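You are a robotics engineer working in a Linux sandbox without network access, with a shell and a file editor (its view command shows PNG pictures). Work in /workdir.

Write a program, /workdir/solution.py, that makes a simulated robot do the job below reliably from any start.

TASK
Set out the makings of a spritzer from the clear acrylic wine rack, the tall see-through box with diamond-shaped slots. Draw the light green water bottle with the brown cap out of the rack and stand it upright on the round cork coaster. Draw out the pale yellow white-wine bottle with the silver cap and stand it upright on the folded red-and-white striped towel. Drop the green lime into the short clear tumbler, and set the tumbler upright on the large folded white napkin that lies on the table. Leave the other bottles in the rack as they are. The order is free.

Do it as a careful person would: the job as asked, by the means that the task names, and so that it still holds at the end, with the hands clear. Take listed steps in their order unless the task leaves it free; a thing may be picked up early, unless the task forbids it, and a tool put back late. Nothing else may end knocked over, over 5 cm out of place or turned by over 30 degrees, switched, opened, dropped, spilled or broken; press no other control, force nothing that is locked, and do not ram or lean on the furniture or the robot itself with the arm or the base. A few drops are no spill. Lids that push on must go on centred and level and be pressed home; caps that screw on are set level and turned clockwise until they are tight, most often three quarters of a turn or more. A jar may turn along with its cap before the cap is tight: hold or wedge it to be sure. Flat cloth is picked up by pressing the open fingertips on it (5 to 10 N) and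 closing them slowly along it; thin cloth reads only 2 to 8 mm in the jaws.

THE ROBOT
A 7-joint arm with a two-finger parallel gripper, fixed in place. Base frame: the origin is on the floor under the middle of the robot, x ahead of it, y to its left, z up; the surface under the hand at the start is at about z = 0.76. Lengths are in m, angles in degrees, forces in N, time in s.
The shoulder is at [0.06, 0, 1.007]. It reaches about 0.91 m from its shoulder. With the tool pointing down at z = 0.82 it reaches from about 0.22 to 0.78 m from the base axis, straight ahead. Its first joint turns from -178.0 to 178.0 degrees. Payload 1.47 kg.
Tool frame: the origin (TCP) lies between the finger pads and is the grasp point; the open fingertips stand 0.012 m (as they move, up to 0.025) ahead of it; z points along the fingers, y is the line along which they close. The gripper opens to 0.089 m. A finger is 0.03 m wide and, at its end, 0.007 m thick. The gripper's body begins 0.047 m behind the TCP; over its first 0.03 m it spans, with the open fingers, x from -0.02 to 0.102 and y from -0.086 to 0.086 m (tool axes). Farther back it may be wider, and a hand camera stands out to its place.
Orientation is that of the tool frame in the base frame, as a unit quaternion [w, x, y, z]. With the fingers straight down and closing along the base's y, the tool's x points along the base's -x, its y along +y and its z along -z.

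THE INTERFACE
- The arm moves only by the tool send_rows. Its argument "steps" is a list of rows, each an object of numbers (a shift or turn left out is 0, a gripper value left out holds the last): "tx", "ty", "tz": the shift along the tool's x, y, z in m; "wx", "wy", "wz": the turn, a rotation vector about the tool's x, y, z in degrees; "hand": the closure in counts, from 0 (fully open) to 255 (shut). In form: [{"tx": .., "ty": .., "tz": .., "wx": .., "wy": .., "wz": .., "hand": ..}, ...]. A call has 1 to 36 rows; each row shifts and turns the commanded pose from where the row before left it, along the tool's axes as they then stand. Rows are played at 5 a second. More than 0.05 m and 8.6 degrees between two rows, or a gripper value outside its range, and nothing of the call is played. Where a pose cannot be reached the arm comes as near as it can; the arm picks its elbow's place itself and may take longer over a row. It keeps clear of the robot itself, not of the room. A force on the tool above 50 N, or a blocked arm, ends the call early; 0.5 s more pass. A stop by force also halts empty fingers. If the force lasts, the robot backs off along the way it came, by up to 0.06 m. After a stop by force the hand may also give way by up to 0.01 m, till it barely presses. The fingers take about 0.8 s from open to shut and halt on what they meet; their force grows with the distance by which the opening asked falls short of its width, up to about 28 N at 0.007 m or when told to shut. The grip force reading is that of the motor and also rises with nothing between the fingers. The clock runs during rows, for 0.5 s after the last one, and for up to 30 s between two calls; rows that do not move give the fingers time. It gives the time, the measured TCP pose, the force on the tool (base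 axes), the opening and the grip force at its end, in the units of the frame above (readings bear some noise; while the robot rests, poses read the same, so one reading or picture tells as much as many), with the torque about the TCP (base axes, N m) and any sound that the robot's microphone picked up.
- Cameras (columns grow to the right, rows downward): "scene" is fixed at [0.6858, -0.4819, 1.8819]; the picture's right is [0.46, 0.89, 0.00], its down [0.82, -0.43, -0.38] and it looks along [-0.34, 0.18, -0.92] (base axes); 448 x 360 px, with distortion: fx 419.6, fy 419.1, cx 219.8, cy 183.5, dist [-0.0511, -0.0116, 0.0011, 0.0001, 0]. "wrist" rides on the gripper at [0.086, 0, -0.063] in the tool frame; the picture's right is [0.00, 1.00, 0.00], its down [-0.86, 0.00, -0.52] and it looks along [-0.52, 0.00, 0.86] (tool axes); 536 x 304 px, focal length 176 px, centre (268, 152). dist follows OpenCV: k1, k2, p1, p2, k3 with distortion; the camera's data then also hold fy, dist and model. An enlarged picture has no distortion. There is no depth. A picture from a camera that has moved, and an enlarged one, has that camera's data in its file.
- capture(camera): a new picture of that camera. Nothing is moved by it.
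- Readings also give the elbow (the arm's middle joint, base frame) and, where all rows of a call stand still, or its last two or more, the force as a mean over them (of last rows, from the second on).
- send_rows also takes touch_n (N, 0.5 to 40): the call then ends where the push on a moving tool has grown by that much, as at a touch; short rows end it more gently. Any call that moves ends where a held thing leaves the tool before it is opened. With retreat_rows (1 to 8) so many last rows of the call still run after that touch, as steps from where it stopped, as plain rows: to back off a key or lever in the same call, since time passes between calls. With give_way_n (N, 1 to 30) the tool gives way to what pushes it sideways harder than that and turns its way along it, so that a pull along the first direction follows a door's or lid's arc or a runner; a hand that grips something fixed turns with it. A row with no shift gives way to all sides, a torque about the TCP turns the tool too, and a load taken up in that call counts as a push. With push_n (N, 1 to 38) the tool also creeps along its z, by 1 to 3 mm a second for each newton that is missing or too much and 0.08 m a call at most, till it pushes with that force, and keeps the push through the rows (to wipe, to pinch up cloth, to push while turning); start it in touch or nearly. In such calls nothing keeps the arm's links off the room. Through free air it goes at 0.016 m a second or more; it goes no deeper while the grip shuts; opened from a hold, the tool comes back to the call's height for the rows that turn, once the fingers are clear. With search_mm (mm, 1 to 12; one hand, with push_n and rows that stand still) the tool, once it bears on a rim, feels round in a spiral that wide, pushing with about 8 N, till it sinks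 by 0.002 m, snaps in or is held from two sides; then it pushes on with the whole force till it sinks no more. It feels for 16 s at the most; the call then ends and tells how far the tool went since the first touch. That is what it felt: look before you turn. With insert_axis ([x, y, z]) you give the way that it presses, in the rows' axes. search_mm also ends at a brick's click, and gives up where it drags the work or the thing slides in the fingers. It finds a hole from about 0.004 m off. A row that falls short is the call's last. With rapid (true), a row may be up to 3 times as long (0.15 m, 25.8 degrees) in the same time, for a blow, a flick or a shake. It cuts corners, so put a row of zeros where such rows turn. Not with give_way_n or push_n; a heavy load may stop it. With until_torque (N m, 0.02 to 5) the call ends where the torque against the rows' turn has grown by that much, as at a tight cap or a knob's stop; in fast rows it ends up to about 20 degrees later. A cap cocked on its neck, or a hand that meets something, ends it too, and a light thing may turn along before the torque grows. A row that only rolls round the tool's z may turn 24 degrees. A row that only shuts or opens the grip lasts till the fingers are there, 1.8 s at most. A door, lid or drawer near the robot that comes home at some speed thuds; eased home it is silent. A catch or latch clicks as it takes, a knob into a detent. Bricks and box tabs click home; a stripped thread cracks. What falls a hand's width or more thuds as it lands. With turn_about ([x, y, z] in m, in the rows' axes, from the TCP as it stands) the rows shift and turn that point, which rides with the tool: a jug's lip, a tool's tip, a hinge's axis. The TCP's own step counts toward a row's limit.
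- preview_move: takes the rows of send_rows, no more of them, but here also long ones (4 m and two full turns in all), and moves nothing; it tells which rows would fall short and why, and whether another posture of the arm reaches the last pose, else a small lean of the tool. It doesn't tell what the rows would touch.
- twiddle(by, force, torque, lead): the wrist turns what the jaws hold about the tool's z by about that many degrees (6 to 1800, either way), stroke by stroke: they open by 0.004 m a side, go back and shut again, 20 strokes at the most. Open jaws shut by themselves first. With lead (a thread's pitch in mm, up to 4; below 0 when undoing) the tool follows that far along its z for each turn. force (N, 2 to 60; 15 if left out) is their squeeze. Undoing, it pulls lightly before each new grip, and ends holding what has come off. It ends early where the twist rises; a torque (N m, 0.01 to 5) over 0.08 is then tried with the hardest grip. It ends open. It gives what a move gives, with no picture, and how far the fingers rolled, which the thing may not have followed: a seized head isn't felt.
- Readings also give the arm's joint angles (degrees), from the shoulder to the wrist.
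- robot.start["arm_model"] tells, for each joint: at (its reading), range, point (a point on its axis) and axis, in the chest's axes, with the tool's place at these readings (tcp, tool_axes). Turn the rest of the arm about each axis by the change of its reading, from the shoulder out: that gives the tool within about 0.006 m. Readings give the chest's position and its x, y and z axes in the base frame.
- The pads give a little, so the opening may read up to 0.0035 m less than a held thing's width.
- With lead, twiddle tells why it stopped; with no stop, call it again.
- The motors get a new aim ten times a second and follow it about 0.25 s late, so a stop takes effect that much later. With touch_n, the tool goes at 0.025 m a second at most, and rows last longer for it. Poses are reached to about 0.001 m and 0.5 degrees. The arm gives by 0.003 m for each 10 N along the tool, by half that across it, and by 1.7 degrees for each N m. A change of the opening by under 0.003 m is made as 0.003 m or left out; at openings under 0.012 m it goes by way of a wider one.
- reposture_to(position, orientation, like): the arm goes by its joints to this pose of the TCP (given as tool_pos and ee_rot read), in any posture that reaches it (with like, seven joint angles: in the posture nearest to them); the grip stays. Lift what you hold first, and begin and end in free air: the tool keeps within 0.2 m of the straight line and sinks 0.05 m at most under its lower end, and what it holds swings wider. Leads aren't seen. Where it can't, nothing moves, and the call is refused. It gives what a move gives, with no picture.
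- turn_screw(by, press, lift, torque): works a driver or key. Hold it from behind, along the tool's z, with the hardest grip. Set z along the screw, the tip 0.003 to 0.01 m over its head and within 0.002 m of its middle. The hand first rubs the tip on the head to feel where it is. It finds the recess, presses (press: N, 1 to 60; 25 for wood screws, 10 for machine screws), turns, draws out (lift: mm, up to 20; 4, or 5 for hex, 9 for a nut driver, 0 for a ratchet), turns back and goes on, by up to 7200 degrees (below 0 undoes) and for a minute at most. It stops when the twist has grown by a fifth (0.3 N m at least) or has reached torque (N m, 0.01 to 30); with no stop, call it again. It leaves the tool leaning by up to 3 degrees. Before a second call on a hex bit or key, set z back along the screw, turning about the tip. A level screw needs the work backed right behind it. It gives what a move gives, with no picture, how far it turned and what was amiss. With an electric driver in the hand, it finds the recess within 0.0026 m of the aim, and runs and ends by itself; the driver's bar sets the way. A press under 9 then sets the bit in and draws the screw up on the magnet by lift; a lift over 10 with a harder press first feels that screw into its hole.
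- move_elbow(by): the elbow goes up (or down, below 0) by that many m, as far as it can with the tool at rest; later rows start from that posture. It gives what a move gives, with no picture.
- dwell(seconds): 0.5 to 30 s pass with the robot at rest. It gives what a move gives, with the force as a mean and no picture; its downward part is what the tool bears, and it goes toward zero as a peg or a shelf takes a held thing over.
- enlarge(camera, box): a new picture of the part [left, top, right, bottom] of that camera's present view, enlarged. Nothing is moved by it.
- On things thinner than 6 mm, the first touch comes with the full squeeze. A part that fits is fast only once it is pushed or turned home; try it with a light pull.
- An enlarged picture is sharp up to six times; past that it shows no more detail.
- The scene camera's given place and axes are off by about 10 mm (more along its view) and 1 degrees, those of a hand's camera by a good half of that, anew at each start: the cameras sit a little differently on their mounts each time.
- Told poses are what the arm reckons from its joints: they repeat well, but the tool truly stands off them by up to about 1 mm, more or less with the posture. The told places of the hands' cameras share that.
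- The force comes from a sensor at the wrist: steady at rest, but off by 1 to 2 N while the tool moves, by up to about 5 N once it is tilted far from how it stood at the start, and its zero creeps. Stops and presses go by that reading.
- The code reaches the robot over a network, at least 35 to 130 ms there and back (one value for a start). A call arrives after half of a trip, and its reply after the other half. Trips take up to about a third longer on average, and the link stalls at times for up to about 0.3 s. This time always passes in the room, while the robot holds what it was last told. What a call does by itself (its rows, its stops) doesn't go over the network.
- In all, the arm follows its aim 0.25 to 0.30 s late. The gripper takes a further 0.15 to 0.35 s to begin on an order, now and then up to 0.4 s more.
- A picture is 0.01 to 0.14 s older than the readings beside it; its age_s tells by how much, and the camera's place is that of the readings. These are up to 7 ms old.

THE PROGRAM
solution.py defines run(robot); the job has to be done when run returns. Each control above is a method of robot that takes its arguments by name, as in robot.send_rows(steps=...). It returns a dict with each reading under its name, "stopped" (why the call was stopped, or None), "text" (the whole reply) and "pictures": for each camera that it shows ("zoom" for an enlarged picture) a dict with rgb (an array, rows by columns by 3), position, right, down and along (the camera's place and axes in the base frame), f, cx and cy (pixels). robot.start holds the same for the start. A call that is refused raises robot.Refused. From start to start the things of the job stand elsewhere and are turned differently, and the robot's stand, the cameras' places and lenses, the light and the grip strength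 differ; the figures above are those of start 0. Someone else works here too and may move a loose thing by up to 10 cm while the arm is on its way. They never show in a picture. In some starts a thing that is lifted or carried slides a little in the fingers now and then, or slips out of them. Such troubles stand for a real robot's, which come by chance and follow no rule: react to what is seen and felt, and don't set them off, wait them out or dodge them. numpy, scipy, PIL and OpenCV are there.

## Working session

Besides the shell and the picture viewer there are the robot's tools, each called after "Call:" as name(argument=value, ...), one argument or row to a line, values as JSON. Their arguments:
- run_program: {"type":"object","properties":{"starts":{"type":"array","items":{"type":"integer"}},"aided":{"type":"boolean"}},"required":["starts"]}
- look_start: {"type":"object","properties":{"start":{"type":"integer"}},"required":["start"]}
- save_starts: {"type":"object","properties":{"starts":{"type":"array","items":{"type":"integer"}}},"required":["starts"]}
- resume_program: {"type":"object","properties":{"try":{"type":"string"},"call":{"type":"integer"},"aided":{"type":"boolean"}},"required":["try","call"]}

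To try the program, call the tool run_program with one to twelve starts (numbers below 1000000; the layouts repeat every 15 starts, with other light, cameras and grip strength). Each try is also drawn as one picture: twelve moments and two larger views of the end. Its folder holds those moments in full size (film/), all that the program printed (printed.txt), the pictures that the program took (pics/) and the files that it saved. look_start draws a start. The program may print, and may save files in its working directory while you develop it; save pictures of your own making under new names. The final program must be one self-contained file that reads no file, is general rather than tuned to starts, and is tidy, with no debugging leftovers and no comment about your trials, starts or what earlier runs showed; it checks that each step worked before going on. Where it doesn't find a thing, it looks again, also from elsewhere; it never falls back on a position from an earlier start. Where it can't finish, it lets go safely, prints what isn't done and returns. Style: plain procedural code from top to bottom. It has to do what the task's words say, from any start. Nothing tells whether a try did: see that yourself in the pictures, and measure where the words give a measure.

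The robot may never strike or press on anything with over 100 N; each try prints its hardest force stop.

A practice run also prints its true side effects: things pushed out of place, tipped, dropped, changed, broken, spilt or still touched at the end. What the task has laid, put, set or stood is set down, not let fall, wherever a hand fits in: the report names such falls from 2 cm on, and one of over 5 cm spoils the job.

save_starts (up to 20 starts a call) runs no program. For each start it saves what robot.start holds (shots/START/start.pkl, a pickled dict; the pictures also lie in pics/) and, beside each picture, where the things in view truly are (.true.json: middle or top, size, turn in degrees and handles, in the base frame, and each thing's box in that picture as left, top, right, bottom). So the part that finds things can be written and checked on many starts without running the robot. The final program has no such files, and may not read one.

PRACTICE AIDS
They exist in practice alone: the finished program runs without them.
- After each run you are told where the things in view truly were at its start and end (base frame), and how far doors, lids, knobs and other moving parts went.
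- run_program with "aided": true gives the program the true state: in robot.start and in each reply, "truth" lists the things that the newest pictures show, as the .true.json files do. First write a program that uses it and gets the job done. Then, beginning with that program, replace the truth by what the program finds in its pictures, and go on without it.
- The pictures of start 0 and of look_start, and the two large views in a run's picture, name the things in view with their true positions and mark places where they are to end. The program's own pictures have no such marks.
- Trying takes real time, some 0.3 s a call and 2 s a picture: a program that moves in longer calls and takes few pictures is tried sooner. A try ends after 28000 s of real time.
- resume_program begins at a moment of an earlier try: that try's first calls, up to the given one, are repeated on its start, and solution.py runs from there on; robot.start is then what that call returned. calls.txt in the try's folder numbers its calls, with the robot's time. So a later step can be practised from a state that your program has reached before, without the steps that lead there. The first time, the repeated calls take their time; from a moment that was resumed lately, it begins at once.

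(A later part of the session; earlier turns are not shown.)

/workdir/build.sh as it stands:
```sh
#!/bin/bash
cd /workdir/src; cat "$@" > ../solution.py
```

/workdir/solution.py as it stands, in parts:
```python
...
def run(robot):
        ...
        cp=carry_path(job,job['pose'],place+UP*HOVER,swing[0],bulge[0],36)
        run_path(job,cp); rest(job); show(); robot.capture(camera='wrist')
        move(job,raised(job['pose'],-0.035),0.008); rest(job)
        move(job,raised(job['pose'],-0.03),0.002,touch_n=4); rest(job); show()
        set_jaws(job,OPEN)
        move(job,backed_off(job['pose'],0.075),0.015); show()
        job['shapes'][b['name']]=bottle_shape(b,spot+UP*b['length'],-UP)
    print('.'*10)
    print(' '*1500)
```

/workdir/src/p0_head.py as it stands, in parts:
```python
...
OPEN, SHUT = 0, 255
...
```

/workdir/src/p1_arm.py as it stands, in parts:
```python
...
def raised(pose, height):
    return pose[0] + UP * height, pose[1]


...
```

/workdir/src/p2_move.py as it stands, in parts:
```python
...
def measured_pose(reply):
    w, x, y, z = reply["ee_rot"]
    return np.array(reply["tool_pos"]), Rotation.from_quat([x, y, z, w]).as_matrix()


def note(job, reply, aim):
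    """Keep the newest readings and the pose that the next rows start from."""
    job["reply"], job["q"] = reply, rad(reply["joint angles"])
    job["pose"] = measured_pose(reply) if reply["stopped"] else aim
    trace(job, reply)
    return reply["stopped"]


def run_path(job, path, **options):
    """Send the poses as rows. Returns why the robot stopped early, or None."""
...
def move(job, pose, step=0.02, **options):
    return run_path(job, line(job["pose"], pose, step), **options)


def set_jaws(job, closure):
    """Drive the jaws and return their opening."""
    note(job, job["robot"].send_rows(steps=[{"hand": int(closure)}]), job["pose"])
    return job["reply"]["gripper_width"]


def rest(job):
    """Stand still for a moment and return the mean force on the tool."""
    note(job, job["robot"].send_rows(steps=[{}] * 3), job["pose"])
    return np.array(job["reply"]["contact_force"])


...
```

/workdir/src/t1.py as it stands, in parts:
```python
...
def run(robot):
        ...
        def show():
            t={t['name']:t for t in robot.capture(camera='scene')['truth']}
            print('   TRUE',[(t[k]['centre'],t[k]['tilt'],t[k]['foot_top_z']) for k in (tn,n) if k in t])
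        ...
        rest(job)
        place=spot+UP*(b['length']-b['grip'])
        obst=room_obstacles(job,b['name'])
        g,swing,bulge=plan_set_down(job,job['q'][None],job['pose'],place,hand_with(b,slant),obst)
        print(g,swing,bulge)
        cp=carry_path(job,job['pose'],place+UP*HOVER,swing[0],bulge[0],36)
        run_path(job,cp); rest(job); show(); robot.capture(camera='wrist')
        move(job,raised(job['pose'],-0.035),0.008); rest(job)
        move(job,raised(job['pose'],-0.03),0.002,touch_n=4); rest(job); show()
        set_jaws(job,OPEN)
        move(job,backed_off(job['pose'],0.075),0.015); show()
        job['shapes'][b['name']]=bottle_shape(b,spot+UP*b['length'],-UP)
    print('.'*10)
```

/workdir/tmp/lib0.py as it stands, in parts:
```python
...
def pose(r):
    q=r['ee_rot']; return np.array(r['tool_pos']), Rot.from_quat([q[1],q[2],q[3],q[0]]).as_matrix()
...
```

View /workdir/tmp/m.png

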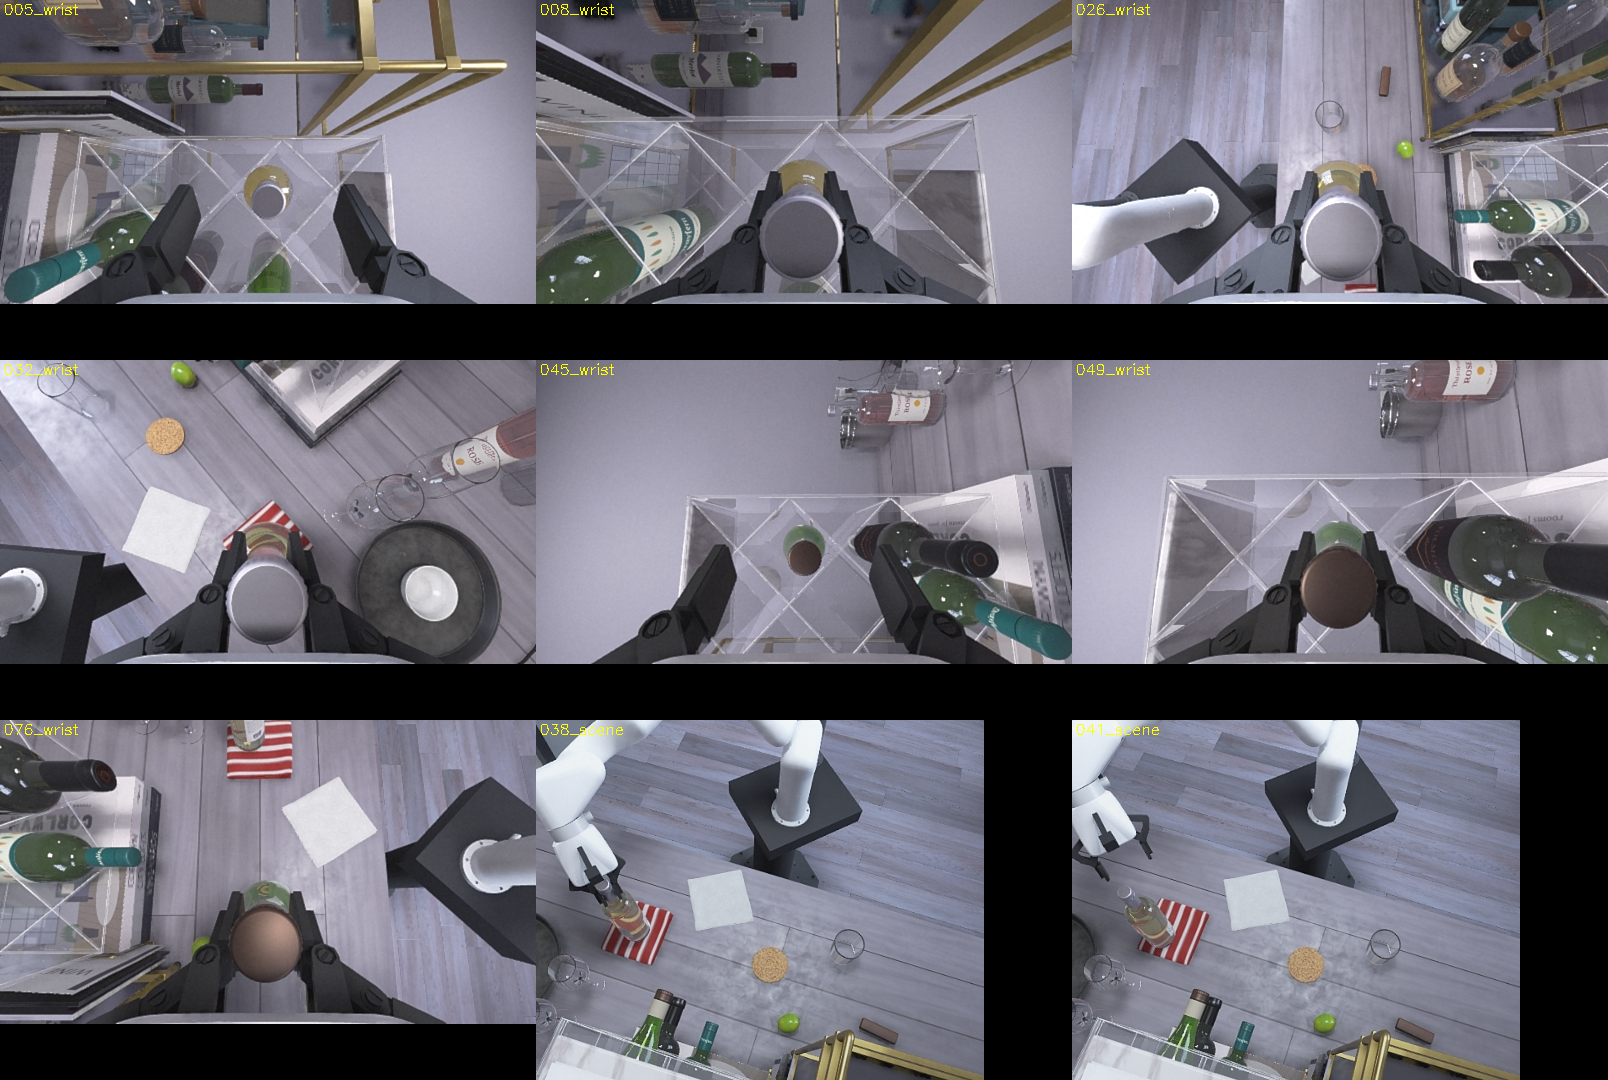

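```bash
cd /workdir; python - <<'E'
s=open('src/p2_move.py').read()
s=s.replace('''    job["pose"] = measured_pose(reply) if reply["stopped"] else aim
''','''    pose = measured_pose(reply)
    adrift = np.linalg.norm(pose[0] - aim[0]) > 0.003 or np.linalg.norm(pose[1] - aim[1]) > 0.05
    job["pose"] = pose if reply["stopped"] or adrift else aim
''')
open('src/p2_move.py','w').write(s)
s=open('src/t1.py').read()
s=s.replace('''        move(job,raised(job['pose'],-0.03),0.002,touch_n=4); rest(job); show()
        set_jaws(job,OPEN)
''','''        move(job,raised(job['pose'],-0.03),0.002,touch_n=4)
        for k in range(8):
            run_path(job,[raised(job['pose'],-0.0012)]*2)
            if job['reply']['contact_force'][2]>-2: break
        rest(job); show()
        for c in (150,130,100,0):
            set_jaws(job,c); show()
''')
s=s.replace("    print('.'*10)\n","    print(' '*1500)\n")
open('src/t1.py','w').write(s)
E
./build.sh p0_head.py p1_arm.py p2_move.py p4_bottle.py dbg.py t1.py
```

```text
(no output)
```

Call:
run_program(
  starts=[0,3,7],
  aided=true,
)

```text
start 0: the program ran to its end; ended at 140 s after 89 calls; force stops 0; side effects: none; picture: runs/011_start0/film.png
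truly, at the start (base frame, m): mineral water bottle middle [0.613, -0.654, 1.128], turned 45.0 degrees; coaster middle [0.484, -0.302, 0.763], turned 50.0 degrees; lime middle [0.646, -0.335, 0.783], turned 84.0 degrees; tumbler middle [0.546, -0.106, 0.806], turned 64.0 degrees; folded napkin middle [0.248, -0.342, 0.763], turned 165.0 degrees; white wine bottle middle [0.722, -0.547, 1.128], turned 45.0 degrees; folded tea towel middle [0.232, -0.589, 0.768], turned -135.0 degrees
truly, at the end (base frame, m): mineral water bottle middle [0.492, -0.309, 0.906], turned 44.0 degrees; coaster middle [0.483, -0.301, 0.763], turned 50.0 degrees; lime middle [0.646, -0.335, 0.783], turned 84.0 degrees; tumbler middle [0.546, -0.106, 0.806], turned 64.0 degrees; folded napkin middle [0.248, -0.342, 0.763], turned 165.0 degrees; white wine bottle middle [0.235, -0.593, 0.923], turned 12.0 degrees; folded tea towel middle [0.231, -0.589, 0.766], turned -135.0 degrees; screw cap middle [0.492, -0.309, 1.04], turned 44.0 degrees; screw cap middle [0.578, -0.512, 0.9], turned 45.0 degrees; foil capsule middle [0.523, -0.565, 0.979], turned 45.0 degrees; booklet middle [0.774, -0.451, 0.855], turned -45.0 degrees; bottle opener middle [0.866, -0.336, 1.247], turned -60.0 degrees; wine list middle [0.769, -0.467, 0.855], its own corners [[0.705, -0.402, 0.764], [0.833, -0.531, 0.764], [0.835, -0.529, 0.946], [0.707, -0.4, 0.946]], 4% lying open; booklet middle [0.787, -0.446, 0.855], turned -45.0 degrees; acrylic wine rack middle [0.703, -0.636, 1.072], turned -135.0 degrees; record brush middle [0.771, -0.134, 0.771], turned -143.0 degrees
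 82, 85]  
   TRUE [([0.492, -0.309, 0.906], 0, [0.766, 1.046]), ([0.483, -0.301, 0.763], 0, [0.76, 0.766])]
T set_jaws<run<<module>              t=136.5 p=[ 0.4887 -0.307   1.0163] dp=[-0.7  0.3 -1.8] dr=[-0.4 -0.4  0.1] F=[0.3, 0.3, 0.6] T=[0.0, -0.01, -0.01] w=0.0536 g=0.1 q=[36, 56, -89, 90, 19, 82, 85]  
   TRUE [([0.492, -0.309, 0.906], 0, [0.766, 1.046]), ([0.483, -0.301, 0.763], 0, [0.76, 0.766])]
T set_jaws<run<<module>              t=138.1 p=[ 0.4887 -0.307   1.0163] dp=[-0.7  0.3 -1.8] dr=[-0.4 -0.4  0.1] F=[0.2, 0.2, 0.6] T=[0.01, -0.03, -0.01] w=0.0887 g=0.1 q=[36, 56, -89, 90, 19, 82, 85]  
   TRUE [([0.492, -0.309, 0.906], 0, [0.766, 1.046]), ([0.483, -0.301, 0.763], 0, [0.76, 0.766])]
T run_path<move<run                  t=139.9 p=[ 0.5195 -0.273   1.0746] dp=[0. 0. 0.] dr=[0. 0. 0.] F=[-0.1, 0.2, 0.9] T=[0.03, -0.08, 0.02] w=0.0887 g=0.1 q=[32, 54, -88, 75, 17, 95, 87]  
   TRUE [([0.492, -0.309, 0.906], 0, [0.766, 1.046]), ([0.483, -0.301, 0.763], 0, [0.76, 0.766])]

start 3: the program ran to its end; ended at 138 s after 91 calls; force stops 0; side effects: none; picture: runs/011_start3/film.png
truly, at the start (base frame, m): mineral water bottle middle [0.613, -0.654, 1.128], turned 45.0 degrees; coaster middle [0.4, -0.489, 0.763], turned 38.0 degrees; lime middle [0.68, -0.206, 0.783], turned -91.0 degrees; tumbler middle [0.573, -0.105, 0.806], turned -96.0 degrees; folded napkin middle [0.439, -0.25, 0.763], turned -113.0 degrees; white wine bottle middle [0.722, -0.547, 1.128], turned 45.0 degrees; folded tea towel middle [0.232, -0.589, 0.768], turned -135.0 degrees; screw cap middle [0.62, -0.445, 1.127], turned 45.0 degrees; screw cap middle [0.518, -0.559, 1.127], turned 45.0 degrees; foil capsule middle [0.523, -0.565, 0.979], turned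 45.0 degrees; screw cap middle [0.579, -0.512, 0.9], turned 45.0 degrees
truly, at the end (base frame, m): mineral water bottle middle [0.408, -0.496, 0.906], turned 25.0 degrees; coaster middle [0.4, -0.488, 0.763], turned 38.0 degrees; lime middle [0.68, -0.206, 0.783], turned -91.0 degrees; tumbler middle [0.573, -0.105, 0.806], turned -96.0 degrees; folded napkin middle [0.439, -0.25, 0.763], turned -113.0 degrees; white wine bottle middle [0.236, -0.619, 0.923], turned -7.0 degrees; folded tea towel middle [0.232, -0.589, 0.766], turned -135.0 degrees; screw cap middle [0.408, -0.496, 1.04], turned 25.0 degrees; screw cap middle [0.236, -0.619, 1.068], turned -7.0 degrees; foil capsule middle [0.523, -0.565, 0.979], turned 45.0 degrees; screw cap middle [0.579, -0.512, 0.9], turned 45.0 degrees; wine glass middle [0.318, -0.757, 0.862], turned -135.0 degrees; black-labelled wine bottle middle [0.612, -0.653, 0.979], turned 45.0 degrees; acrylic wine rack middle [0.703, -0.636, 1.072], turned -135.0 degrees; wine glass middle [0.378, -0.859, 0.862], turned -135.0 degrees; red wine bottle middle [0.681, -0.615, 0.9], turned 45.0 degrees
9, -72]  
   TRUE [([0.408, -0.496, 0.906], 0, [0.766, 1.046]), ([0.4, -0.488, 0.763], 0, [0.76, 0.766])]
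T set_jaws<run<<module>              t=134.7 p=[ 0.4031 -0.4925  1.0174] dp=[-0.5  0.5 -1. ] dr=[0. 0. 0.] F=[0.3, -0.1, 0.5] T=[-0.02, 0.07, 0.01] w=0.0543 g=0.2 q=[60, -53, -99, 86, -16, 69, -72]  
   TRUE [([0.408, -0.496, 0.906], 0, [0.766, 1.046]), ([0.4, -0.488, 0.763], 0, [0.76, 0.766])]
T set_jaws<run<<module>              t=136.1 p=[ 0.4031 -0.4925  1.0174] dp=[-0.5  0.5 -1. ] dr=[0. 0. 0.] F=[0.3, 0.2, 0.5] T=[-0.05, 0.07, -0.01] w=0.0883 g=0.1 q=[60, -53, -99, 86, -16, 69, -72]  
   TRUE [([0.408, -0.496, 0.906], 0, [0.766, 1.046]), ([0.4, -0.488, 0.763], 0, [0.76, 0.766])]
T run_path<move<run                  t=138.1 p=[ 0.3601 -0.511   1.0762] dp=[-0.5  1.1 -0.6] dr=[-0.1 -0.  -0. ] F=[0.5, 0.1, 0.6] T=[-0.04, 0.09, 0.01] w=0.0883 g=0.0 q=[59, -52, -97, 76, -15, 81, -73]  
   TRUE [([0.408, -0.496, 0.906], 0, [0.766, 1.046]), ([0.4, -0.488, 0.763], 0, [0.76, 0.766])]

start 7: the program ran to its end; ended at 140 s after 94 calls; force stops 0; side effects: none; picture: runs/011_start7/film.png
truly, at the start (base frame, m): mineral water bottle middle [0.648, -0.689, 1.128], turned 45.0 degrees; coaster middle [0.418, -0.593, 0.763], turned 55.0 degrees; lime middle [0.638, -0.208, 0.783], turned 104.0 degrees; tumbler middle [0.634, -0.058, 0.806], turned 24.0 degrees; folded napkin middle [0.332, -0.338, 0.763], turned -118.0 degrees; white wine bottle middle [0.758, -0.583, 1.128], turned 45.0 degrees; folded tea towel middle [0.267, -0.624, 0.768], turned -135.0 degrees
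truly, at the end (base frame, m): mineral water bottle middle [0.424, -0.596, 0.906], turned 66.0 degrees; coaster middle [0.417, -0.592, 0.763], turned 55.0 degrees; lime middle [0.638, -0.208, 0.783], turned 104.0 degrees; tumbler middle [0.634, -0.058, 0.806], turned 24.0 degrees; folded napkin middle [0.332, -0.338, 0.763], turned -118.0 degrees; white wine bottle middle [0.268, -0.624, 0.923], turned -17.0 degrees; folded tea towel middle [0.267, -0.625, 0.766], turned -135.0 degrees; screw cap middle [0.424, -0.596, 1.04], turned 66.0 degrees; foil capsule middle [0.559, -0.6, 0.979], turned 45.0 degrees; screw cap middle [0.269, -0.624, 1.068], turned -17.0 degrees; screw cap middle [0.614, -0.547, 0.9], turned 45.0 degrees; black-labelled wine bottle middle [0.647, -0.688, 0.979], turned 45.0 degrees; acrylic wine rack middle [0.738, -0.671, 1.072], turned -135.0 degrees; wine glass middle [0.354, -0.792, 0.862], turned -135.0 degrees; red wine bottle middle [0.717, -0.65, 0.9], turned 45.0 degrees; marble board middle [0.727, -0.689, 1.312], turned -133.0 degrees
0.07, 0.1] w=0.0439 g=0.7 q=[-5, 51, -71, 79, 20, 54, 52]  
   TRUE [([0.423, -0.596, 0.906], 0, [0.766, 1.046]), ([0.417, -0.592, 0.763], 0, [0.76, 0.766])]
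T set_jaws<run<<module>              t=136.2 p=[ 0.42   -0.5885  1.0217] dp=[1.3 2.4 0.3] dr=[ 0.2 -0.   0.1] F=[-0.6, 1.0, 0.4] T=[-0.08, -0.08, 0.08] w=0.054 g=0.1 q=[-5, 51, -71, 79, 20, 54, 52]  
   TRUE [([0.424, -0.596, 0.906], 0, [0.766, 1.046]), ([0.417, -0.592, 0.763], 0, [0.76, 0.766])]
T set_jaws<run<<module>              t=137.7 p=[ 0.42   -0.5885  1.0217] dp=[1.3 2.4 0.3] dr=[ 0.2 -0.   0.1] F=[-0.6, 1.0, 0.3] T=[-0.08, -0.08, 0.09] w=0.0888 g=0.1 q=[-5, 51, -71, 79, 20, 54, 52]  
   TRUE [([0.424, -0.596, 0.906], 0, [0.766, 1.046]), ([0.417, -0.592, 0.763], 0, [0.76, 0.766])]
T run_path<move<run                  t=140.1 p=[ 0.4354 -0.549   1.0764] dp=[0. 0. 0.] dr=[0. 0. 0.] F=[-0.9, 0.6, 0.1] T=[-0.06, -0.1, 0.09] w=0.0888 g=0.0 q=[1, 47, -76, 78, 17, 61, 54]  
   TRUE [([0.424, -0.596, 0.906], 0, [0.766, 1.046])]
```

```bash
cd /workdir; for s in 0 3 7; do echo == $s; sed -E 's/^T //; s/<+(run|module).{0,22} t=/ t=/; s/ q=\[.*\] / /; s/stopped in row//; s/; the comm.*//' runs/011_start$s/printed.txt | cut -c1-190 | grep -v '^ *$' ; done | head -150
```

```text
== 0
run<<module><_run_code             t=0.0 p=[ 0.056  -0.3658  1.1598] dp=[0. 0. 0.] dr=[0. 0. 0.] F=[0.0, 0.0, 0.0] T=[0.0, 0.0, 0.0] w=0.0887 g=0.1  
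plan 0.35 1 38.0 [  65.  -71.  -84.  121.   -0.  -15. -160.] [0.47 0.35 0.83 0.   3.  ]
run_path<travel t=8.8 p=[ 0.435  -0.4221  1.3014] dp=[-0.2 -0.5  0.1] dr=[-0.1 -0.1 -0. ] F=[-0.2, -0.6, -0.7] T=[-0.02, -0.08, 0.08] w=0.0887 g=0.1  
run_path<travel t=13.9 p=[ 0.5777 -0.4046  1.1268] dp=[-0.3  1.  -0.2] dr=[-0.1  0.  -0.2] F=[-0.1, -0.7, -0.8] T=[-0.02, -0.1, 0.1] w=0.0887 g=0.0  
run_path<move t=16.0 p=[ 0.6414 -0.4686  1.1261] dp=[-0.2  0.6 -0.9] dr=[-0.1  0.1 -0.1] F=[0.2, -0.3, -0.9] T=[-0.03, -0.13, 0.06] w=0.0887 g=0.0  
set_jaws t=17.7 p=[ 0.6413 -0.4684  1.1271] dp=[-0.3  0.8  0.1] dr=[-0.1 -0.1 -0.1] F=[0.0, -0.6, 1.4] T=[-0.03, -0.13, 0.05] w=0.0287 g=28.3  
run_path t=19.8 p=[ 0.6126 -0.4394  1.1473] dp=[ 0.1  0.7 -1.5] dr=[-0.   0.1 -0.1] F=[0.7, -1.1, -6.5] T=[0.2, 0.19, 0.02] w=0.0284 g=27.9  
run_path t=22.3 p=[ 0.5691 -0.396   1.1854] dp=[ 0.2  0.5 -1.8] dr=[0.1 0.4 0.2] F=[1.1, -2.0, -7.3] T=[0.24, 0.25, 0.19] w=0.0284 g=28.0  
run_path t=24.6 p=[ 0.5525 -0.3792  1.2241] dp=[0. 0. 0.] dr=[0. 0. 0.] F=[0.5, -0.4, -11.3] T=[1.01, 0.83, 0.18] w=0.0284 g=27.6  
run_path t=27.4 p=[ 0.5507 -0.3805  1.2615] dp=[0. 0. 0.] dr=[0. 0. 0.] F=[-0.2, -0.7, -12.4] T=[1.14, 1.03, 0.1] w=0.0287 g=28.1  
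run_path t=28.9 p=[ 0.5567 -0.3843  1.2849] dp=[-0.5  0.5  0.2] dr=[-0.6 -0.1 -0.1] F=[-0.5, -1.0, -12.0] T=[1.0, 0.89, 0.05] w=0.0287 g=27.8  
   TRUE [([0.623, -0.448, 1.218], 54, [1.098, 1.338]), ([0.232, -0.589, 0.768], 0, [0.76, 0.777])]
run_path t=30.6 p=[ 0.5649 -0.3919  1.3066] dp=[-0.5  1.1 -0.3] dr=[-0.5 -0.3  0. ] F=[-0.1, -0.1, -12.6] T=[1.02, 0.92, 0.07] w=0.0287 g=28.2  
   TRUE [([0.624, -0.451, 1.229], 47, [1.097, 1.36]), ([0.232, -0.589, 0.768], 0, [0.76, 0.777])]
run_path t=33.3 p=[ 0.5318 -0.3583  1.3012] dp=[-0.   1.1 -0.1] dr=[-0.3 -0.1  0.2] F=[0.1, -0.6, -11.9] T=[0.83, 0.66, 0.13] w=0.0284 g=27.6  
   TRUE [([0.579, -0.405, 1.208], 35, [1.062, 1.353]), ([0.232, -0.589, 0.768], 0, [0.76, 0.777])]
run_path t=36.5 p=[ 0.4987 -0.3258  1.2835] dp=[ 0.5  0.  -0.9] dr=[-0.5  0.1  0.2] F=[-0.1, -0.2, -12.6] T=[0.57, 0.47, 0.02] w=0.0284 g=27.8  
run_path t=39.8 p=[ 0.465  -0.2915  1.2553] dp=[ 0.4  0.8 -1. ] dr=[-0.4 -0.3  0. ] F=[-0.4, -0.2, -12.2] T=[0.31, 0.22, 0.01] w=0.0284 g=27.9  
run_path t=42.0 p=[ 0.4325 -0.2596  1.2172] dp=[ 1.4 -0.9  0.3] dr=[-0.7 -0.4 -0.1] F=[-0.2, -0.7, -12.1] T=[0.07, -0.04, 0.02] w=0.0284 g=27.3  
   TRUE [([0.432, -0.259, 1.102], 0, [0.951, 1.254]), ([0.232, -0.589, 0.768], 0, [0.76, 0.777])]
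rest<run t=44.3 p=[ 0.4318 -0.259   1.2161] dp=[ 0.7 -0.3 -0.8] dr=[-0.6 -0.4 -0.1] F=[-0.3, -0.1, -11.9] T=[0.02, -0.07, -0.01] w=0.0284 g=27.8  
[0.9651] [-0.6981] [0.]
run_path t=52.3 p=[ 0.2341 -0.5901  1.0846] dp=[ 2.1 -1.1 -0.4] dr=[ 0.  -0.3 -0. ] F=[0.2, -0.7, -11.8] T=[0.06, -0.05, 0.05] w=0.0281 g=28.0  
rest<run t=53.5 p=[ 0.2337 -0.5906  1.0843] dp=[ 1.7 -1.6 -0.7] dr=[-0.4 -0.2 -0. ] F=[0.0, -0.6, -11.9] T=[0.08, -0.02, 0.06] w=0.0281 g=27.9  
   TRUE [([0.233, -0.592, 0.969], 1, [0.817, 1.121]), ([0.232, -0.589, 0.768], 0, [0.76, 0.777])]
run_path<move t=55.5 p=[ 0.234  -0.5899  1.0496] dp=[ 2.  -0.9 -0.4] dr=[-0.4 -0.2 -0. ] F=[-0.1, -0.6, -11.8] T=[0.08, -0.05, 0.06] w=0.0281 g=28.2  
rest<run t=56.7 p=[ 0.2337 -0.5901  1.0498] dp=[ 1.7 -1.1 -0.2] dr=[-0.4 -0.2 -0. ] F=[0.0, -0.6, -12.0] T=[0.08, -0.04, 0.06] w=0.0281 g=27.9  
run_path<move t=58.7 p=[ 0.2334 -0.59    1.0433] dp=[0. 0. 0.] dr=[0. 0. 0.] F=[0.3, -0.7, -9.6] T=[0.03, -0.1, 0.03] w=0.0281 g=27.8  7: the force on the tool changed by as much as was aske
run_path t=59.8 p=[ 0.2337 -0.5904  1.0432] dp=[ 0.3 -0.4  1.1] dr=[0.2 0.  0.1] F=[0.1, -0.6, -8.3] T=[0.12, -0.05, 0.04] w=0.0281 g=27.7  
run_path t=60.8 p=[ 0.2334 -0.5897  1.0432] dp=[0.  0.3 2.3] dr=[0. 0. 0.] F=[0.5, -1.0, -5.1] T=[0.09, -0.08, 0.05] w=0.0281 g=28.1  
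run_path t=61.9 p=[ 0.2333 -0.5902  1.0431] dp=[0. 0. 0.] dr=[0. 0. 0.] F=[0.9, -0.9, -1.5] T=[0.16, -0.05, 0.05] w=0.0281 g=28.2  
rest<run t=63.2 p=[ 0.233  -0.5902  1.0431] dp=[-0.3  0.   0. ] dr=[0.1 0.  0.1] F=[1.2, -0.7, -0.1] T=[0.14, -0.06, 0.02] w=0.0281 g=27.9  
   TRUE [([0.233, -0.591, 0.928], 1, [0.776, 1.08]), ([0.231, -0.589, 0.768], 0, [0.76, 0.777])]
set_jaws t=65.7 p=[ 0.2327 -0.59    1.0437] dp=[-0.6  0.2  0.6] dr=[-0.1 -0.1  0.1] F=[-0.1, -0.7, -0.2] T=[0.05, -0.04, 0.05] w=0.0368 g=0.0  
   TRUE [([0.235, -0.592, 0.923], 0, [0.772, 1.074]), ([0.231, -0.589, 0.766], 0, [0.758, 0.774])]
set_jaws t=66.9 p=[ 0.2328 -0.59    1.0435] dp=[-0.5  0.2  0.4] dr=[-0.1 -0.1  0.1] F=[-0.3, -0.4, -0.3] T=[0.03, -0.06, 0.03] w=0.0435 g=0.1  
   TRUE [([0.235, -0.593, 0.923], 0, [0.772, 1.074]), ([0.231, -0.589, 0.766], 0, [0.758, 0.774])]
set_jaws t=68.2 p=[ 0.2328 -0.59    1.0435] dp=[-0.5  0.2  0.4] dr=[-0.1 -0.1  0.1] F=[-0.3, -0.1, -0.5] T=[0.0, -0.08, 0.0] w=0.0536 g=0.0  
   TRUE [([0.235, -0.593, 0.923], 0, [0.772, 1.074]), ([0.231, -0.589, 0.766], 0, [0.758, 0.774])]
set_jaws t=69.8 p=[ 0.2328 -0.59    1.0435] dp=[-0.5  0.2  0.4] dr=[-0.1 -0.1  0.1] F=[-0.1, -0.3, -0.1] T=[0.02, -0.02, 0.03] w=0.0887 g=0.0  
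   TRUE [([0.235, -0.593, 0.923], 0, [0.772, 1.074]), ([0.231, -0.589, 0.766], 0, [0.758, 0.774])]
run_path<move t=71.8 p=[ 0.1881 -0.5936  1.0987] dp=[0. 0. 0.] dr=[0. 0. 0.] F=[0.1, -0.3, -0.6] T=[0.02, -0.04, 0.02] w=0.0887 g=0.1  
   TRUE [([0.235, -0.593, 0.923], 0, [0.772, 1.074]), ([0.231, -0.589, 0.766], 0, [0.758, 0.774])]
plan 1.00 -1 38.0 [ 25.  69. -86. 116.  50. -14. 112.] [0.93 1.   1.   0.   3.  ]
run_path<travel t=80.7 p=[ 0.4489 -0.5018  1.1806] dp=[-1.3  0.3 -0. ] dr=[ 0.  -0.1 -0. ] F=[0.1, 0.0, -0.1] T=[-0.02, 0.0, -0.03] w=0.0887 g=0.0  
run_path<travel t=82.4 p=[ 0.4723 -0.5121  1.1262] dp=[-1.  -0.4 -0.8] dr=[-0.   0.1 -0.1] F=[0.7, 0.2, 0.1] T=[0.03, -0.01, -0.09] w=0.0887 g=0.0  
run_path<move t=84.5 p=[ 0.5361 -0.5747  1.1265] dp=[-0.9  0.7 -0.5] dr=[-0.   0.2 -0.2] F=[-0.1, 0.6, -0.1] T=[-0.02, 0.0, 0.01] w=0.0887 g=0.1  
set_jaws t=86.4 p=[ 0.5359 -0.5742  1.1272] dp=[-1.1  1.2  0.2] dr=[-0.1 -0.  -0. ] F=[0.3, 0.5, 1.9] T=[-0.04, -0.06, -0.07] w=0.0316 g=27.8  
run_path t=88.2 p=[ 0.5171 -0.5559  1.1455] dp=[-0.7  0.2 -2.3] dr=[0.2 0.2 0.1] F=[2.2, -1.3, -4.8] T=[0.08, 0.1, -0.04] w=0.0316 g=27.9  
run_path t=91.5 p=[ 0.4737 -0.5115  1.1834] dp=[-0.2  0.8 -0.4] dr=[0.8 0.8 0.1] F=[0.3, 0.0, -8.4] T=[0.74, 0.79, -0.1] w=0.0316 g=28.2  
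run_path t=94.2 p=[ 0.4574 -0.495   1.2193] dp=[0. 0. 0.] dr=[0. 0. 0.] F=[0.1, 0.9, -1.4] T=[0.74, 0.68, 0.03] w=0.0316 g=27.7  8: the held thing left the tool
run_path<move t=95.3 p=[ 0.4575 -0.4953  1.2196] dp=[ 0.7 -0.1 -2.2] dr=[1.1 1.  0.1] F=[1.8, -0.7, -3.3] T=[0.6, 0.55, 0.03] w=0.0316 g=28.1  
run_path t=97.9 p=[ 0.4553 -0.4952  1.2485] dp=[0. 0. 0.] dr=[0. 0. 0.] F=[0.0, 1.3, 0.5] T=[0.31, 0.31, -0.04] w=0.0313 g=28.1  5: the held thing left the tool
run_path<move t=98.8 p=[ 0.4555 -0.4942  1.2468] dp=[0. 0. 0.] dr=[0. 0. 0.] F=[0.9, 0.3, -4.9] T=[0.96, 0.79, 0.06] w=0.0316 g=28.2  
run_path t=100.4 p=[ 0.4558 -0.496   1.2611] dp=[0. 0. 0.] dr=[0. 0. 0.] F=[-0.8, 0.4, -8.5] T=[0.87, 0.82, 0.01] w=0.0316 g=27.8  4: the held thing left the tool
run_path<move t=101.5 p=[ 0.4597 -0.4988  1.2742] dp=[-0.5 -0.2 -1.1] dr=[ 0.3  0.6 -0.1] F=[0.3, 0.1, -10.4] T=[1.02, 0.95, -0.02] w=0.0316 g=27.9  
   TRUE [([0.523, -0.564, 1.208], 54, [1.094, 1.322]), ([0.484, -0.302, 0.763], 0, [0.76, 0.766])]
run_path t=103.2 p=[ 0.4672 -0.5053  1.2949] dp=[-0.4  0.7 -1.2] dr=[ 0.1  0.3 -0.1] F=[0.6, 0.1, -10.6] T=[0.99, 0.96, -0.03] w=0.0316 g=27.3  
   TRUE [([0.525, -0.564, 1.219], 47, [1.094, 1.343]), ([0.484, -0.302, 0.763], 0, [0.76, 0.766])]
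run_path t=105.6 p=[ 0.4329 -0.4722  1.2886] dp=[-1.1  0.2 -1.9] dr=[-0.2 -0.3 -0.2] F=[-0.3, 0.2, -3.8] T=[0.81, 0.71, -0.01] w=0.0313 g=27.9  
   TRUE [([0.48, -0.519, 1.196], 36, [1.06, 1.333]), ([0.484, -0.302, 0.763], 0, [0.76, 0.766])]
run_path t=108.2 p=[ 0.4001 -0.4385  1.2698] dp=[0. 0. 0.] dr=[0. 0. 0.] F=[0.5, 0.9, -4.5] T=[0.6, 0.56, -0.04] w=0.0313 g=27.7  
run_path t=110.4 p=[ 0.3664 -0.4068  1.2451] dp=[-0.4 -1.6 -0.4] dr=[-0.4 -0.6 -0.3] F=[-0.5, 0.1, -4.4] T=[0.24, 0.22, 0.03] w=0.0313 g=28.0  
run_path t=112.7 p=[ 0.3351 -0.3735  1.2049] dp=[ 1.9 -1.9 -1.2] dr=[-0.9 -0.9 -0.2] F=[-0.1, 0.6, -4.0] T=[0.01, -0.04, 0.05] w=0.0313 g=28.3  
   TRUE [([0.337, -0.375, 1.092], 1, [0.951, 1.233]), ([0.484, -0.302, 0.763], 0, [0.76, 0.766])]
rest<run t=114.2 p=[ 0.3352 -0.3735  1.2049] dp=[ 2.  -1.9 -1.2] dr=[-0.9 -0.9 -0.2] F=[0.2, 0.6, -3.8] T=[0.02, -0.02, 0.03] w=0.0313 g=28.1  
[1.] [0.] [0.]
run_path t=122.1 p=[ 0.4884 -0.3067  1.0581] dp=[0. 0. 0.] dr=[0. 0. 0.] F=[0.0, 0.3, -4.3] T=[-0.01, -0.02, 0.03] w=0.0313 g=27.9  
rest<run t=123.4 p=[ 0.4884 -0.3067  1.0581] dp=[0. 0. 0.] dr=[0.  0.  0.1] F=[0.0, 0.1, -4.1] T=[0.04, -0.02, 0.01] w=0.0313 g=27.8  
   TRUE [([0.49, -0.308, 0.945], 1, [0.804, 1.086]), ([0.484, -0.302, 0.763], 0, [0.76, 0.766])]
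run_path<move t=125.3 p=[ 0.4882 -0.3066  1.0235] dp=[-0.2  0.1  0.4] dr=[0.  0.  0.1] F=[0.0, 0.5, -4.1] T=[0.01, -0.04, 0.03] w=0.0313 g=27.8  
rest<run t=126.6 p=[ 0.4882 -0.3067  1.0239] dp=[-0.2  0.   0.8] dr=[0.  0.  0.1] F=[-0.2, 0.3, -3.9] T=[0.03, -0.05, 0.03] w=0.0313 g=27.9  
run_path<move t=128.7 p=[ 0.4894 -0.3073  1.0193] dp=[0. 0. 0.] dr=[0. 0. 0.] F=[1.0, 0.1, 0.5] T=[0.02, 0.04, 0.01] w=0.0313 g=28.1  7: the force on the tool changed by as much as was asked
run_path t=129.8 p=[ 0.4889 -0.3068  1.0193] dp=[-0.5  0.5  1.2] dr=[-0.1 -0.1 -0.1] F=[1.7, -0.5, 3.1] T=[0.03, 0.02, -0.03] w=0.0313 g=28.0  
rest<run t=131.2 p=[ 0.4886 -0.3065  1.0194] dp=[-0.8  0.8  1.3] dr=[0. 0. 0.] F=[1.5, -0.4, 3.4] T=[0.03, 0.05, -0.02] w=0.0313 g=27.8  
   TRUE [([0.49, -0.308, 0.906], 1, [0.765, 1.047]), ([0.484, -0.302, 0.763], 0, [0.759, 0.766])]
set_jaws t=133.7 p=[ 0.4887 -0.307   1.0164] dp=[-0.7  0.3 -1.7] dr=[-0.4 -0.4  0.1] F=[1.0, -0.3, 1.1] T=[-0.01, 0.0, -0.01] w=0.0368 g=1.0  
   TRUE [([0.491, -0.309, 0.906], 0, [0.766, 1.046]), ([0.483, -0.301, 0.763], 0, [0.76, 0.766])]
set_jaws t=135.1 p=[ 0.4887 -0.307   1.0163] dp=[-0.7  0.3 -1.8] dr=[-0.4 -0.4  0.1] F=[0.4, 0.3, 0.7] T=[0.0, -0.01, -0.01] w=0.0435 g=0.1  
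   TRUE [([0.492, -0.309, 0.906], 0, [0.766, 1.046]), ([0.483, -0.301, 0.763], 0, [0.76, 0.766])]
set_jaws t=136.5 p=[ 0.4887 -0.307   1.0163] dp=[-0.7  0.3 -1.8] dr=[-0.4 -0.4  0.1] F=[0.3, 0.3, 0.6] T=[0.0, -0.01, -0.01] w=0.0536 g=0.1  
   TRUE [([0.492, -0.309, 0.906], 0, [0.766, 1.046]), ([0.483, -0.301, 0.763], 0, [0.76, 0.766])]
set_jaws t=138.1 p=[ 0.4887 -0.307   1.0163] dp=[-0.7  0.3 -1.8] dr=[-0.4 -0.4  0.1] F=[0.2, 0.2, 0.6] T=[0.01, -0.03, -0.01] w=0.0887 g=0.1  
   TRUE [([0.492, -0.309, 0.906], 0, [0.766, 1.046]), ([0.483, -0.301, 0.763], 0, [0.76, 0.766])]
run_path<move t=139.9 p=[ 0.5195 -0.273   1.0746] dp=[0. 0. 0.] dr=[0. 0. 0.] F=[-0.1, 0.2, 0.9] T=[0.03, -0.08, 0.02] w=0.0887 g=0.1  
   TRUE [([0.492, -0.309, 0.906], 0, [0.766, 1.046]), ([0.483, -0.301, 0.763], 0, [0.76, 0.766])]
== 3
run<<module><_run_code             t=0.0 p=[ 0.4273 -0.2242  1.1191] dp=[0. 0. 0.] dr=[0. 0. 0.] F=[0.0, 0.0, 0.0] T=[0.0, 0.0, 0.0] w=0.0888 g=0.1  
plan 0.59 1 38.0 [  66.  -68.  -93.  118.  -37.  -15. -124.] [0.52 0.95 0.97 0.   2.  ]
run_path<travel t=8.8 p=[ 0.538 -0.458  1.202] dp=[-0.  -0.1 -0.1] dr=[ 0.  -0.2  0.2] F=[0.7, -0.6, -2.1] T=[-0.11, -0.27, 0.07] w=0.0888 g=0.2  
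run_path<travel t=10.2 p=[ 0.5781 -0.4054  1.1271] dp=[0.1 0.2 0.1] dr=[ 0.1 -0.1 -0.2] F=[1.0, 0.1, -1.6] T=[-0.05, -0.21, -0.03] w=0.0888 g=0.0  
run_path<move t=12.0 p=[ 0.6408 -0.4689  1.128 ] dp=[-0.8  0.3  1. ] dr=[ 0.1 -0.1 -0.1] F=[0.7, 0.0, -1.7] T=[-0.05, -0.22, 0.01] w=0.0888 g=0.1  
set_jaws t=14.6 p=[ 0.6408 -0.469   1.1275] dp=[-0.8  0.2  0.5] dr=[ 0.4  0.2 -0.2] F=[0.5, 0.4, -2.8] T=[0.09, -0.03, -0.02] w=0.0289 g=28.1  
run_path t=17.3 p=[ 0.6119 -0.4398  1.1503] dp=[-0.6  0.3  1.5] dr=[-0.   0.2  0.1] F=[0.3, 0.4, -7.6] T=[0.27, 0.17, -0.01] w=0.0289 g=27.5  
run_path t=20.4 p=[ 0.5686 -0.3964  1.1854] dp=[-0.3  0.1 -1.8] dr=[0.3 0.3 0.1] F=[1.7, 0.0, -11.0] T=[0.84, 0.75, 0.06] w=0.0289 g=27.2  
run_path t=23.5 p=[ 0.552  -0.3794  1.228 ] dp=[-0.4  0.6  0.4] dr=[ 0.2  0.4 -0.1] F=[0.7, -0.1, -12.5] T=[1.12, 1.14, 0.01] w=0.03 g=27.5  
run_path t=25.5 p=[ 0.5521 -0.3792  1.2592] dp=[0.1 0.5 0.6] dr=[0.  0.  0.2] F=[0.6, -0.4, -12.2] T=[1.05, 1.05, 0.05] w=0.03 g=28.2  
run_path t=26.9 p=[ 0.5565 -0.3848  1.2854] dp=[-0.7 -0.   0.7] dr=[-0.6 -0.2 -0.2] F=[0.7, -0.5, -12.5] T=[1.02, 1.11, 0.02] w=0.03 g=27.8  
   TRUE [([0.622, -0.448, 1.218], 52, [1.096, 1.341]), ([0.232, -0.589, 0.768], 0, [0.76, 0.777])]
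run_path t=29.1 p=[ 0.5643 -0.393   1.3073] dp=[-1.1  0.   0.4] dr=[-0.4 -0.3 -0.2] F=[0.4, -0.2, -12.2] T=[0.91, 0.95, 0.01] w=0.03 g=27.9  
   TRUE [([0.624, -0.449, 1.229], 45, [1.096, 1.363]), ([0.232, -0.589, 0.768], 0, [0.76, 0.777])]
run_path t=31.5 p=[ 0.5312 -0.359   1.3026] dp=[-0.6  0.4  1.3] dr=[-0.5 -0.3  0.2] F=[0.8, -0.3, -11.8] T=[0.72, 0.84, 0.02] w=0.0289 g=28.2  
   TRUE [([0.58, -0.403, 1.21], 35, [1.064, 1.356]), ([0.232, -0.589, 0.768], 0, [0.76, 0.777])]
run_path t=34.7 p=[ 0.4977 -0.3256  1.284 ] dp=[-0.5  0.2 -0.4] dr=[-0.1  0.1 -0. ] F=[0.8, -0.1, -11.4] T=[0.45, 0.68, 0.02] w=0.0284 g=28.2  
run_path t=37.0 p=[ 0.4646 -0.2926  1.2571] dp=[-0.  -0.3  0.8] dr=[-0.5 -0.4 -0.3] F=[0.4, 0.1, -11.1] T=[0.22, 0.4, 0.01] w=0.0284 g=27.7  
run_path t=40.0 p=[ 0.4305 -0.2587  1.2165] dp=[-0.6 -0.  -0.4] dr=[-0.2 -0.3  0. ] F=[0.3, 0.0, -10.7] T=[-0.1, 0.13, 0.0] w=0.0284 g=27.1  
   TRUE [([0.432, -0.255, 1.103], 1, [0.951, 1.255]), ([0.232, -0.589, 0.768], 0, [0.76, 0.777])]
rest<run t=41.4 p=[ 0.4306 -0.2588  1.2165] dp=[-0.5 -0.1 -0.4] dr=[-0.2 -0.3  0. ] F=[0.4, 0.0, -10.7] T=[-0.11, 0.14, 0.0] w=0.0284 g=28.3  
[0.9651] [-0.6981] [0.]
run_path t=49.4 p=[ 0.2322 -0.5884  1.0847] dp=[ 0.2  0.6 -0.3] dr=[-0.1 -0.1  0.3] F=[0.6, -0.4, -11.5] T=[0.0, 0.14, 0.04] w=0.0284 g=27.6  
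rest<run t=51.4 p=[ 0.2324 -0.5889  1.0849] dp=[ 0.4  0.1 -0.1] dr=[-0.1 -0.   0.3] F=[0.5, -0.2, -11.7] T=[0.0, 0.12, 0.01] w=0.0284 g=27.8  
   TRUE [([0.236, -0.589, 0.971], 1, [0.819, 1.123]), ([0.232, -0.589, 0.768], 0, [0.76, 0.777])]
run_path<move t=53.1 p=[ 0.2323 -0.5892  1.0508] dp=[ 0.3 -0.2  0.8] dr=[-0.1 -0.   0.3] F=[0.4, -0.2, -11.6] T=[0.03, 0.1, 0.04] w=0.0281 g=28.2  
rest<run t=54.3 p=[ 0.2321 -0.5894  1.0509] dp=[ 0.1 -0.4  0.9] dr=[-0.1 -0.1  0.3] F=[0.4, -0.4, -11.6] T=[0.03, 0.11, 0.05] w=0.0281 g=27.8  
run_path<move t=56.2 p=[ 0.2321 -0.5894  1.0416] dp=[0. 0. 0.] dr=[0. 0. 0.] F=[0.7, -0.4, -10.3] T=[-0.06, 0.06, 0.02] w=0.0281 g=27.9  7: the force on the tool changed by as much as was as
run_path t=57.2 p=[ 0.232  -0.589   1.0415] dp=[-0.1  0.4  1.1] dr=[-0.1 -0.  -0. ] F=[0.6, -0.5, -8.2] T=[-0.07, 0.09, 0.02] w=0.0281 g=27.8  
run_path t=58.2 p=[ 0.2322 -0.5892  1.0415] dp=[0.1 0.2 2.3] dr=[-0.1 -0.  -0. ] F=[0.1, -0.4, -4.7] T=[-0.01, 0.13, 0.04] w=0.0281 g=28.4  
run_path t=59.2 p=[ 0.2318 -0.5889  1.0414] dp=[0. 0. 0.] dr=[0. 0. 0.] F=[0.0, 0.0, -1.9] T=[-0.04, 0.01, 0.02] w=0.0281 g=27.9  
rest<run t=60.4 p=[ 0.2316 -0.5889  1.0413] dp=[-0.2  0.  -0.1] dr=[0. 0. 0.] F=[0.1, -0.3, -0.8] T=[-0.06, 0.01, 0.03] w=0.0281 g=27.7  
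   TRUE [([0.236, -0.589, 0.928], 1, [0.776, 1.079]), ([0.232, -0.589, 0.768], 0, [0.76, 0.777])]
set_jaws t=63.1 p=[ 0.23   -0.5891  1.0391] dp=[-1.8 -0.2 -2.3] dr=[ 0.2 -0.5  0.2] F=[0.7, 0.7, -7.9] T=[0.15, 0.15, 0.02] w=0.0367 g=0.0  
   TRUE [([0.235, -0.592, 0.926], 1, [0.774, 1.078]), ([0.232, -0.589, 0.767], 0, [0.759, 0.776])]
set_jaws t=64.5 p=[ 0.2301 -0.5888  1.0373] dp=[0. 0. 0.] dr=[0. 0. 0.] F=[0.5, 0.7, -5.5] T=[0.13, 0.11, 0.03] w=0.0432 g=0.1  
   TRUE [([0.235, -0.594, 0.925], 1, [0.773, 1.077]), ([0.232, -0.589, 0.767], 0, [0.758, 0.775])]
set_jaws t=66.6 p=[ 0.231  -0.5884  1.0354] dp=[ 0.9  0.4 -1.9] dr=[0.3 0.  0.1] F=[0.2, 0.6, -2.7] T=[0.09, 0.1, 0.04] w=0.054 g=0.0  
   TRUE [([0.235, -0.597, 0.924], 2, [0.772, 1.077]), ([0.232, -0.589, 0.766], 0, [0.758, 0.775])]
set_jaws t=69.1 p=[ 0.2305 -0.5888  1.0356] dp=[ 0.4  0.  -1.7] dr=[-0.4  0.7 -0.5] F=[0.6, -0.7, -0.2] T=[0.05, 0.08, 0.04] w=0.0888 g=0.1  
   TRUE [([0.236, -0.618, 0.923], 0, [0.772, 1.074]), ([0.232, -0.589, 0.766], 0, [0.758, 0.774])]
run_path<move t=70.8 p=[ 0.1869 -0.5923  1.0971] dp=[0. 0. 0.] dr=[0. 0. 0.] F=[0.5, -0.3, 0.0] T=[0.03, 0.05, 0.05] w=0.0888 g=0.2  
   TRUE [([0.236, -0.619, 0.923], 0, [0.772, 1.074]), ([0.232, -0.589, 0.766], 0, [0.758, 0.774])]
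plan 0.39 1 38.0 [  53.  -88.  -81.  111.  -36.   11. -138.] [0.83 0.7  0.98 0.   4.  ]
run_path<travel t=79.5 p=[ 0.3937 -0.5602  1.2131] dp=[-0.7 -1.4  0.1] dr=[ 0.3 -0.3  0.1] F=[0.8, -0.1, -1.9] T=[-0.11, -0.27, 0.01] w=0.0888 g=0.0  
run_path<travel t=80.9 p=[ 0.4695 -0.5152  1.1275] dp=[-1.2 -0.9  0.5] dr=[ 0.2 -0.2 -0.2] F=[0.6, 0.1, -1.7] T=[-0.06, -0.24, -0.03] w=0.0888 g=0.0  
run_path<move t=83.0 p=[ 0.5339 -0.5779  1.1276] dp=[-0.5  0.1  0.6] dr=[ 0.1 -0.1  0.2] F=[0.8, 0.1, -1.2] T=[-0.05, -0.16, 0.0] w=0.0888 g=0.0  
set_jaws t=85.6 p=[ 0.534  -0.5781  1.1274] dp=[-0.4 -0.1  0.4] dr=[ 0.3 -0.   0.2] F=[0.4, 0.2, -2.0] T=[-0.02, -0.18, -0.04] w=0.0316 g=28.4  
run_path t=87.3 p=[ 0.5146 -0.5595  1.1481] dp=[-0.5 -0.7  0.3] dr=[0.7 0.4 0.1] F=[1.4, -0.3, -8.8] T=[0.5, 0.34, 0.04] w=0.0316 g=27.7  
run_path t=90.1 p=[ 0.4705 -0.5163  1.1835] dp=[0. 0. 0.] dr=[0. 0. 0.] F=[1.6, -0.2, -9.6] T=[0.71, 0.64, 0.02] w=0.0316 g=27.8  9: the held thing left the tool
run_path<move t=90.9 p=[ 0.4715 -0.5146  1.183 ] dp=[ 0.2  0.3 -0.8] dr=[ 0.7  1.1 -0.2] F=[0.6, 0.1, -9.1] T=[0.65, 0.6, 0.0] w=0.0316 g=27.8  
run_path t=93.5 p=[ 0.454  -0.4983  1.2192] dp=[0. 0. 0.] dr=[0. 0. 0.] F=[0.5, -0.1, -2.8] T=[0.7, 0.67, 0.04] w=0.0313 g=27.9  8: the held thing left the tool
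run_path<move t=94.3 p=[ 0.4543 -0.4983  1.2195] dp=[ 0.1 -0.5 -2.3] dr=[ 1.4  1.5 -0.2] F=[0.7, -0.1, -3.5] T=[0.68, 0.67, 0.04] w=0.0313 g=27.9  
run_path t=96.6 p=[ 0.4535 -0.4965  1.2482] dp=[0. 0. 0.] dr=[0. 0. 0.] F=[-0.1, 1.1, -0.7] T=[0.28, 0.28, 0.0] w=0.0313 g=27.7  5: the held thing left the tool
run_path<move t=98.1 p=[ 0.4537 -0.4964  1.2473] dp=[0. 0. 0.] dr=[0. 0. 0.] F=[0.0, 0.5, -0.6] T=[0.23, 0.22, 0.05] w=0.0313 g=27.9  1: the held thing left the tool
run_path t=99.8 p=[ 0.4576 -0.4992  1.2698] dp=[0. 0. 0.] dr=[0. 0. 0.] F=[-0.1, 0.1, -0.5] T=[0.3, 0.51, -0.14] w=0.0313 g=27.2  4: the held thing left the tool
run_path<move t=100.6 p=[ 0.4582 -0.4994  1.2727] dp=[0. 0. 0.] dr=[0. 0. 0.] F=[0.9, 0.1, -10.9] T=[0.9, 0.99, 0.01] w=0.0313 g=27.2  
   TRUE [([0.523, -0.561, 1.207], 53, [1.091, 1.324])]
run_path t=101.8 p=[ 0.4588 -0.5016  1.2753] dp=[0. 0. 0.] dr=[0. 0. 0.] F=[0.9, 0.2, -11.4] T=[0.92, 0.89, 0.06] w=0.0313 g=28.2  1: the held thing left the tool
run_path<move t=103.0 p=[ 0.4648 -0.507   1.2966] dp=[-0.2  1.6  0.5] dr=[-0.2  0.1  0.4] F=[1.0, -0.1, -11.2] T=[0.87, 0.94, 0.01] w=0.0313 g=27.9  
   TRUE [([0.525, -0.564, 1.223], 48, [1.1, 1.347])]
run_path t=105.2 p=[ 0.4312 -0.4743  1.2893] dp=[-0.2  0.7 -1.2] dr=[-0.3 -0.6  0.3] F=[0.9, 0.0, -4.8] T=[0.67, 0.83, 0.03] w=0.0313 g=27.6  
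```

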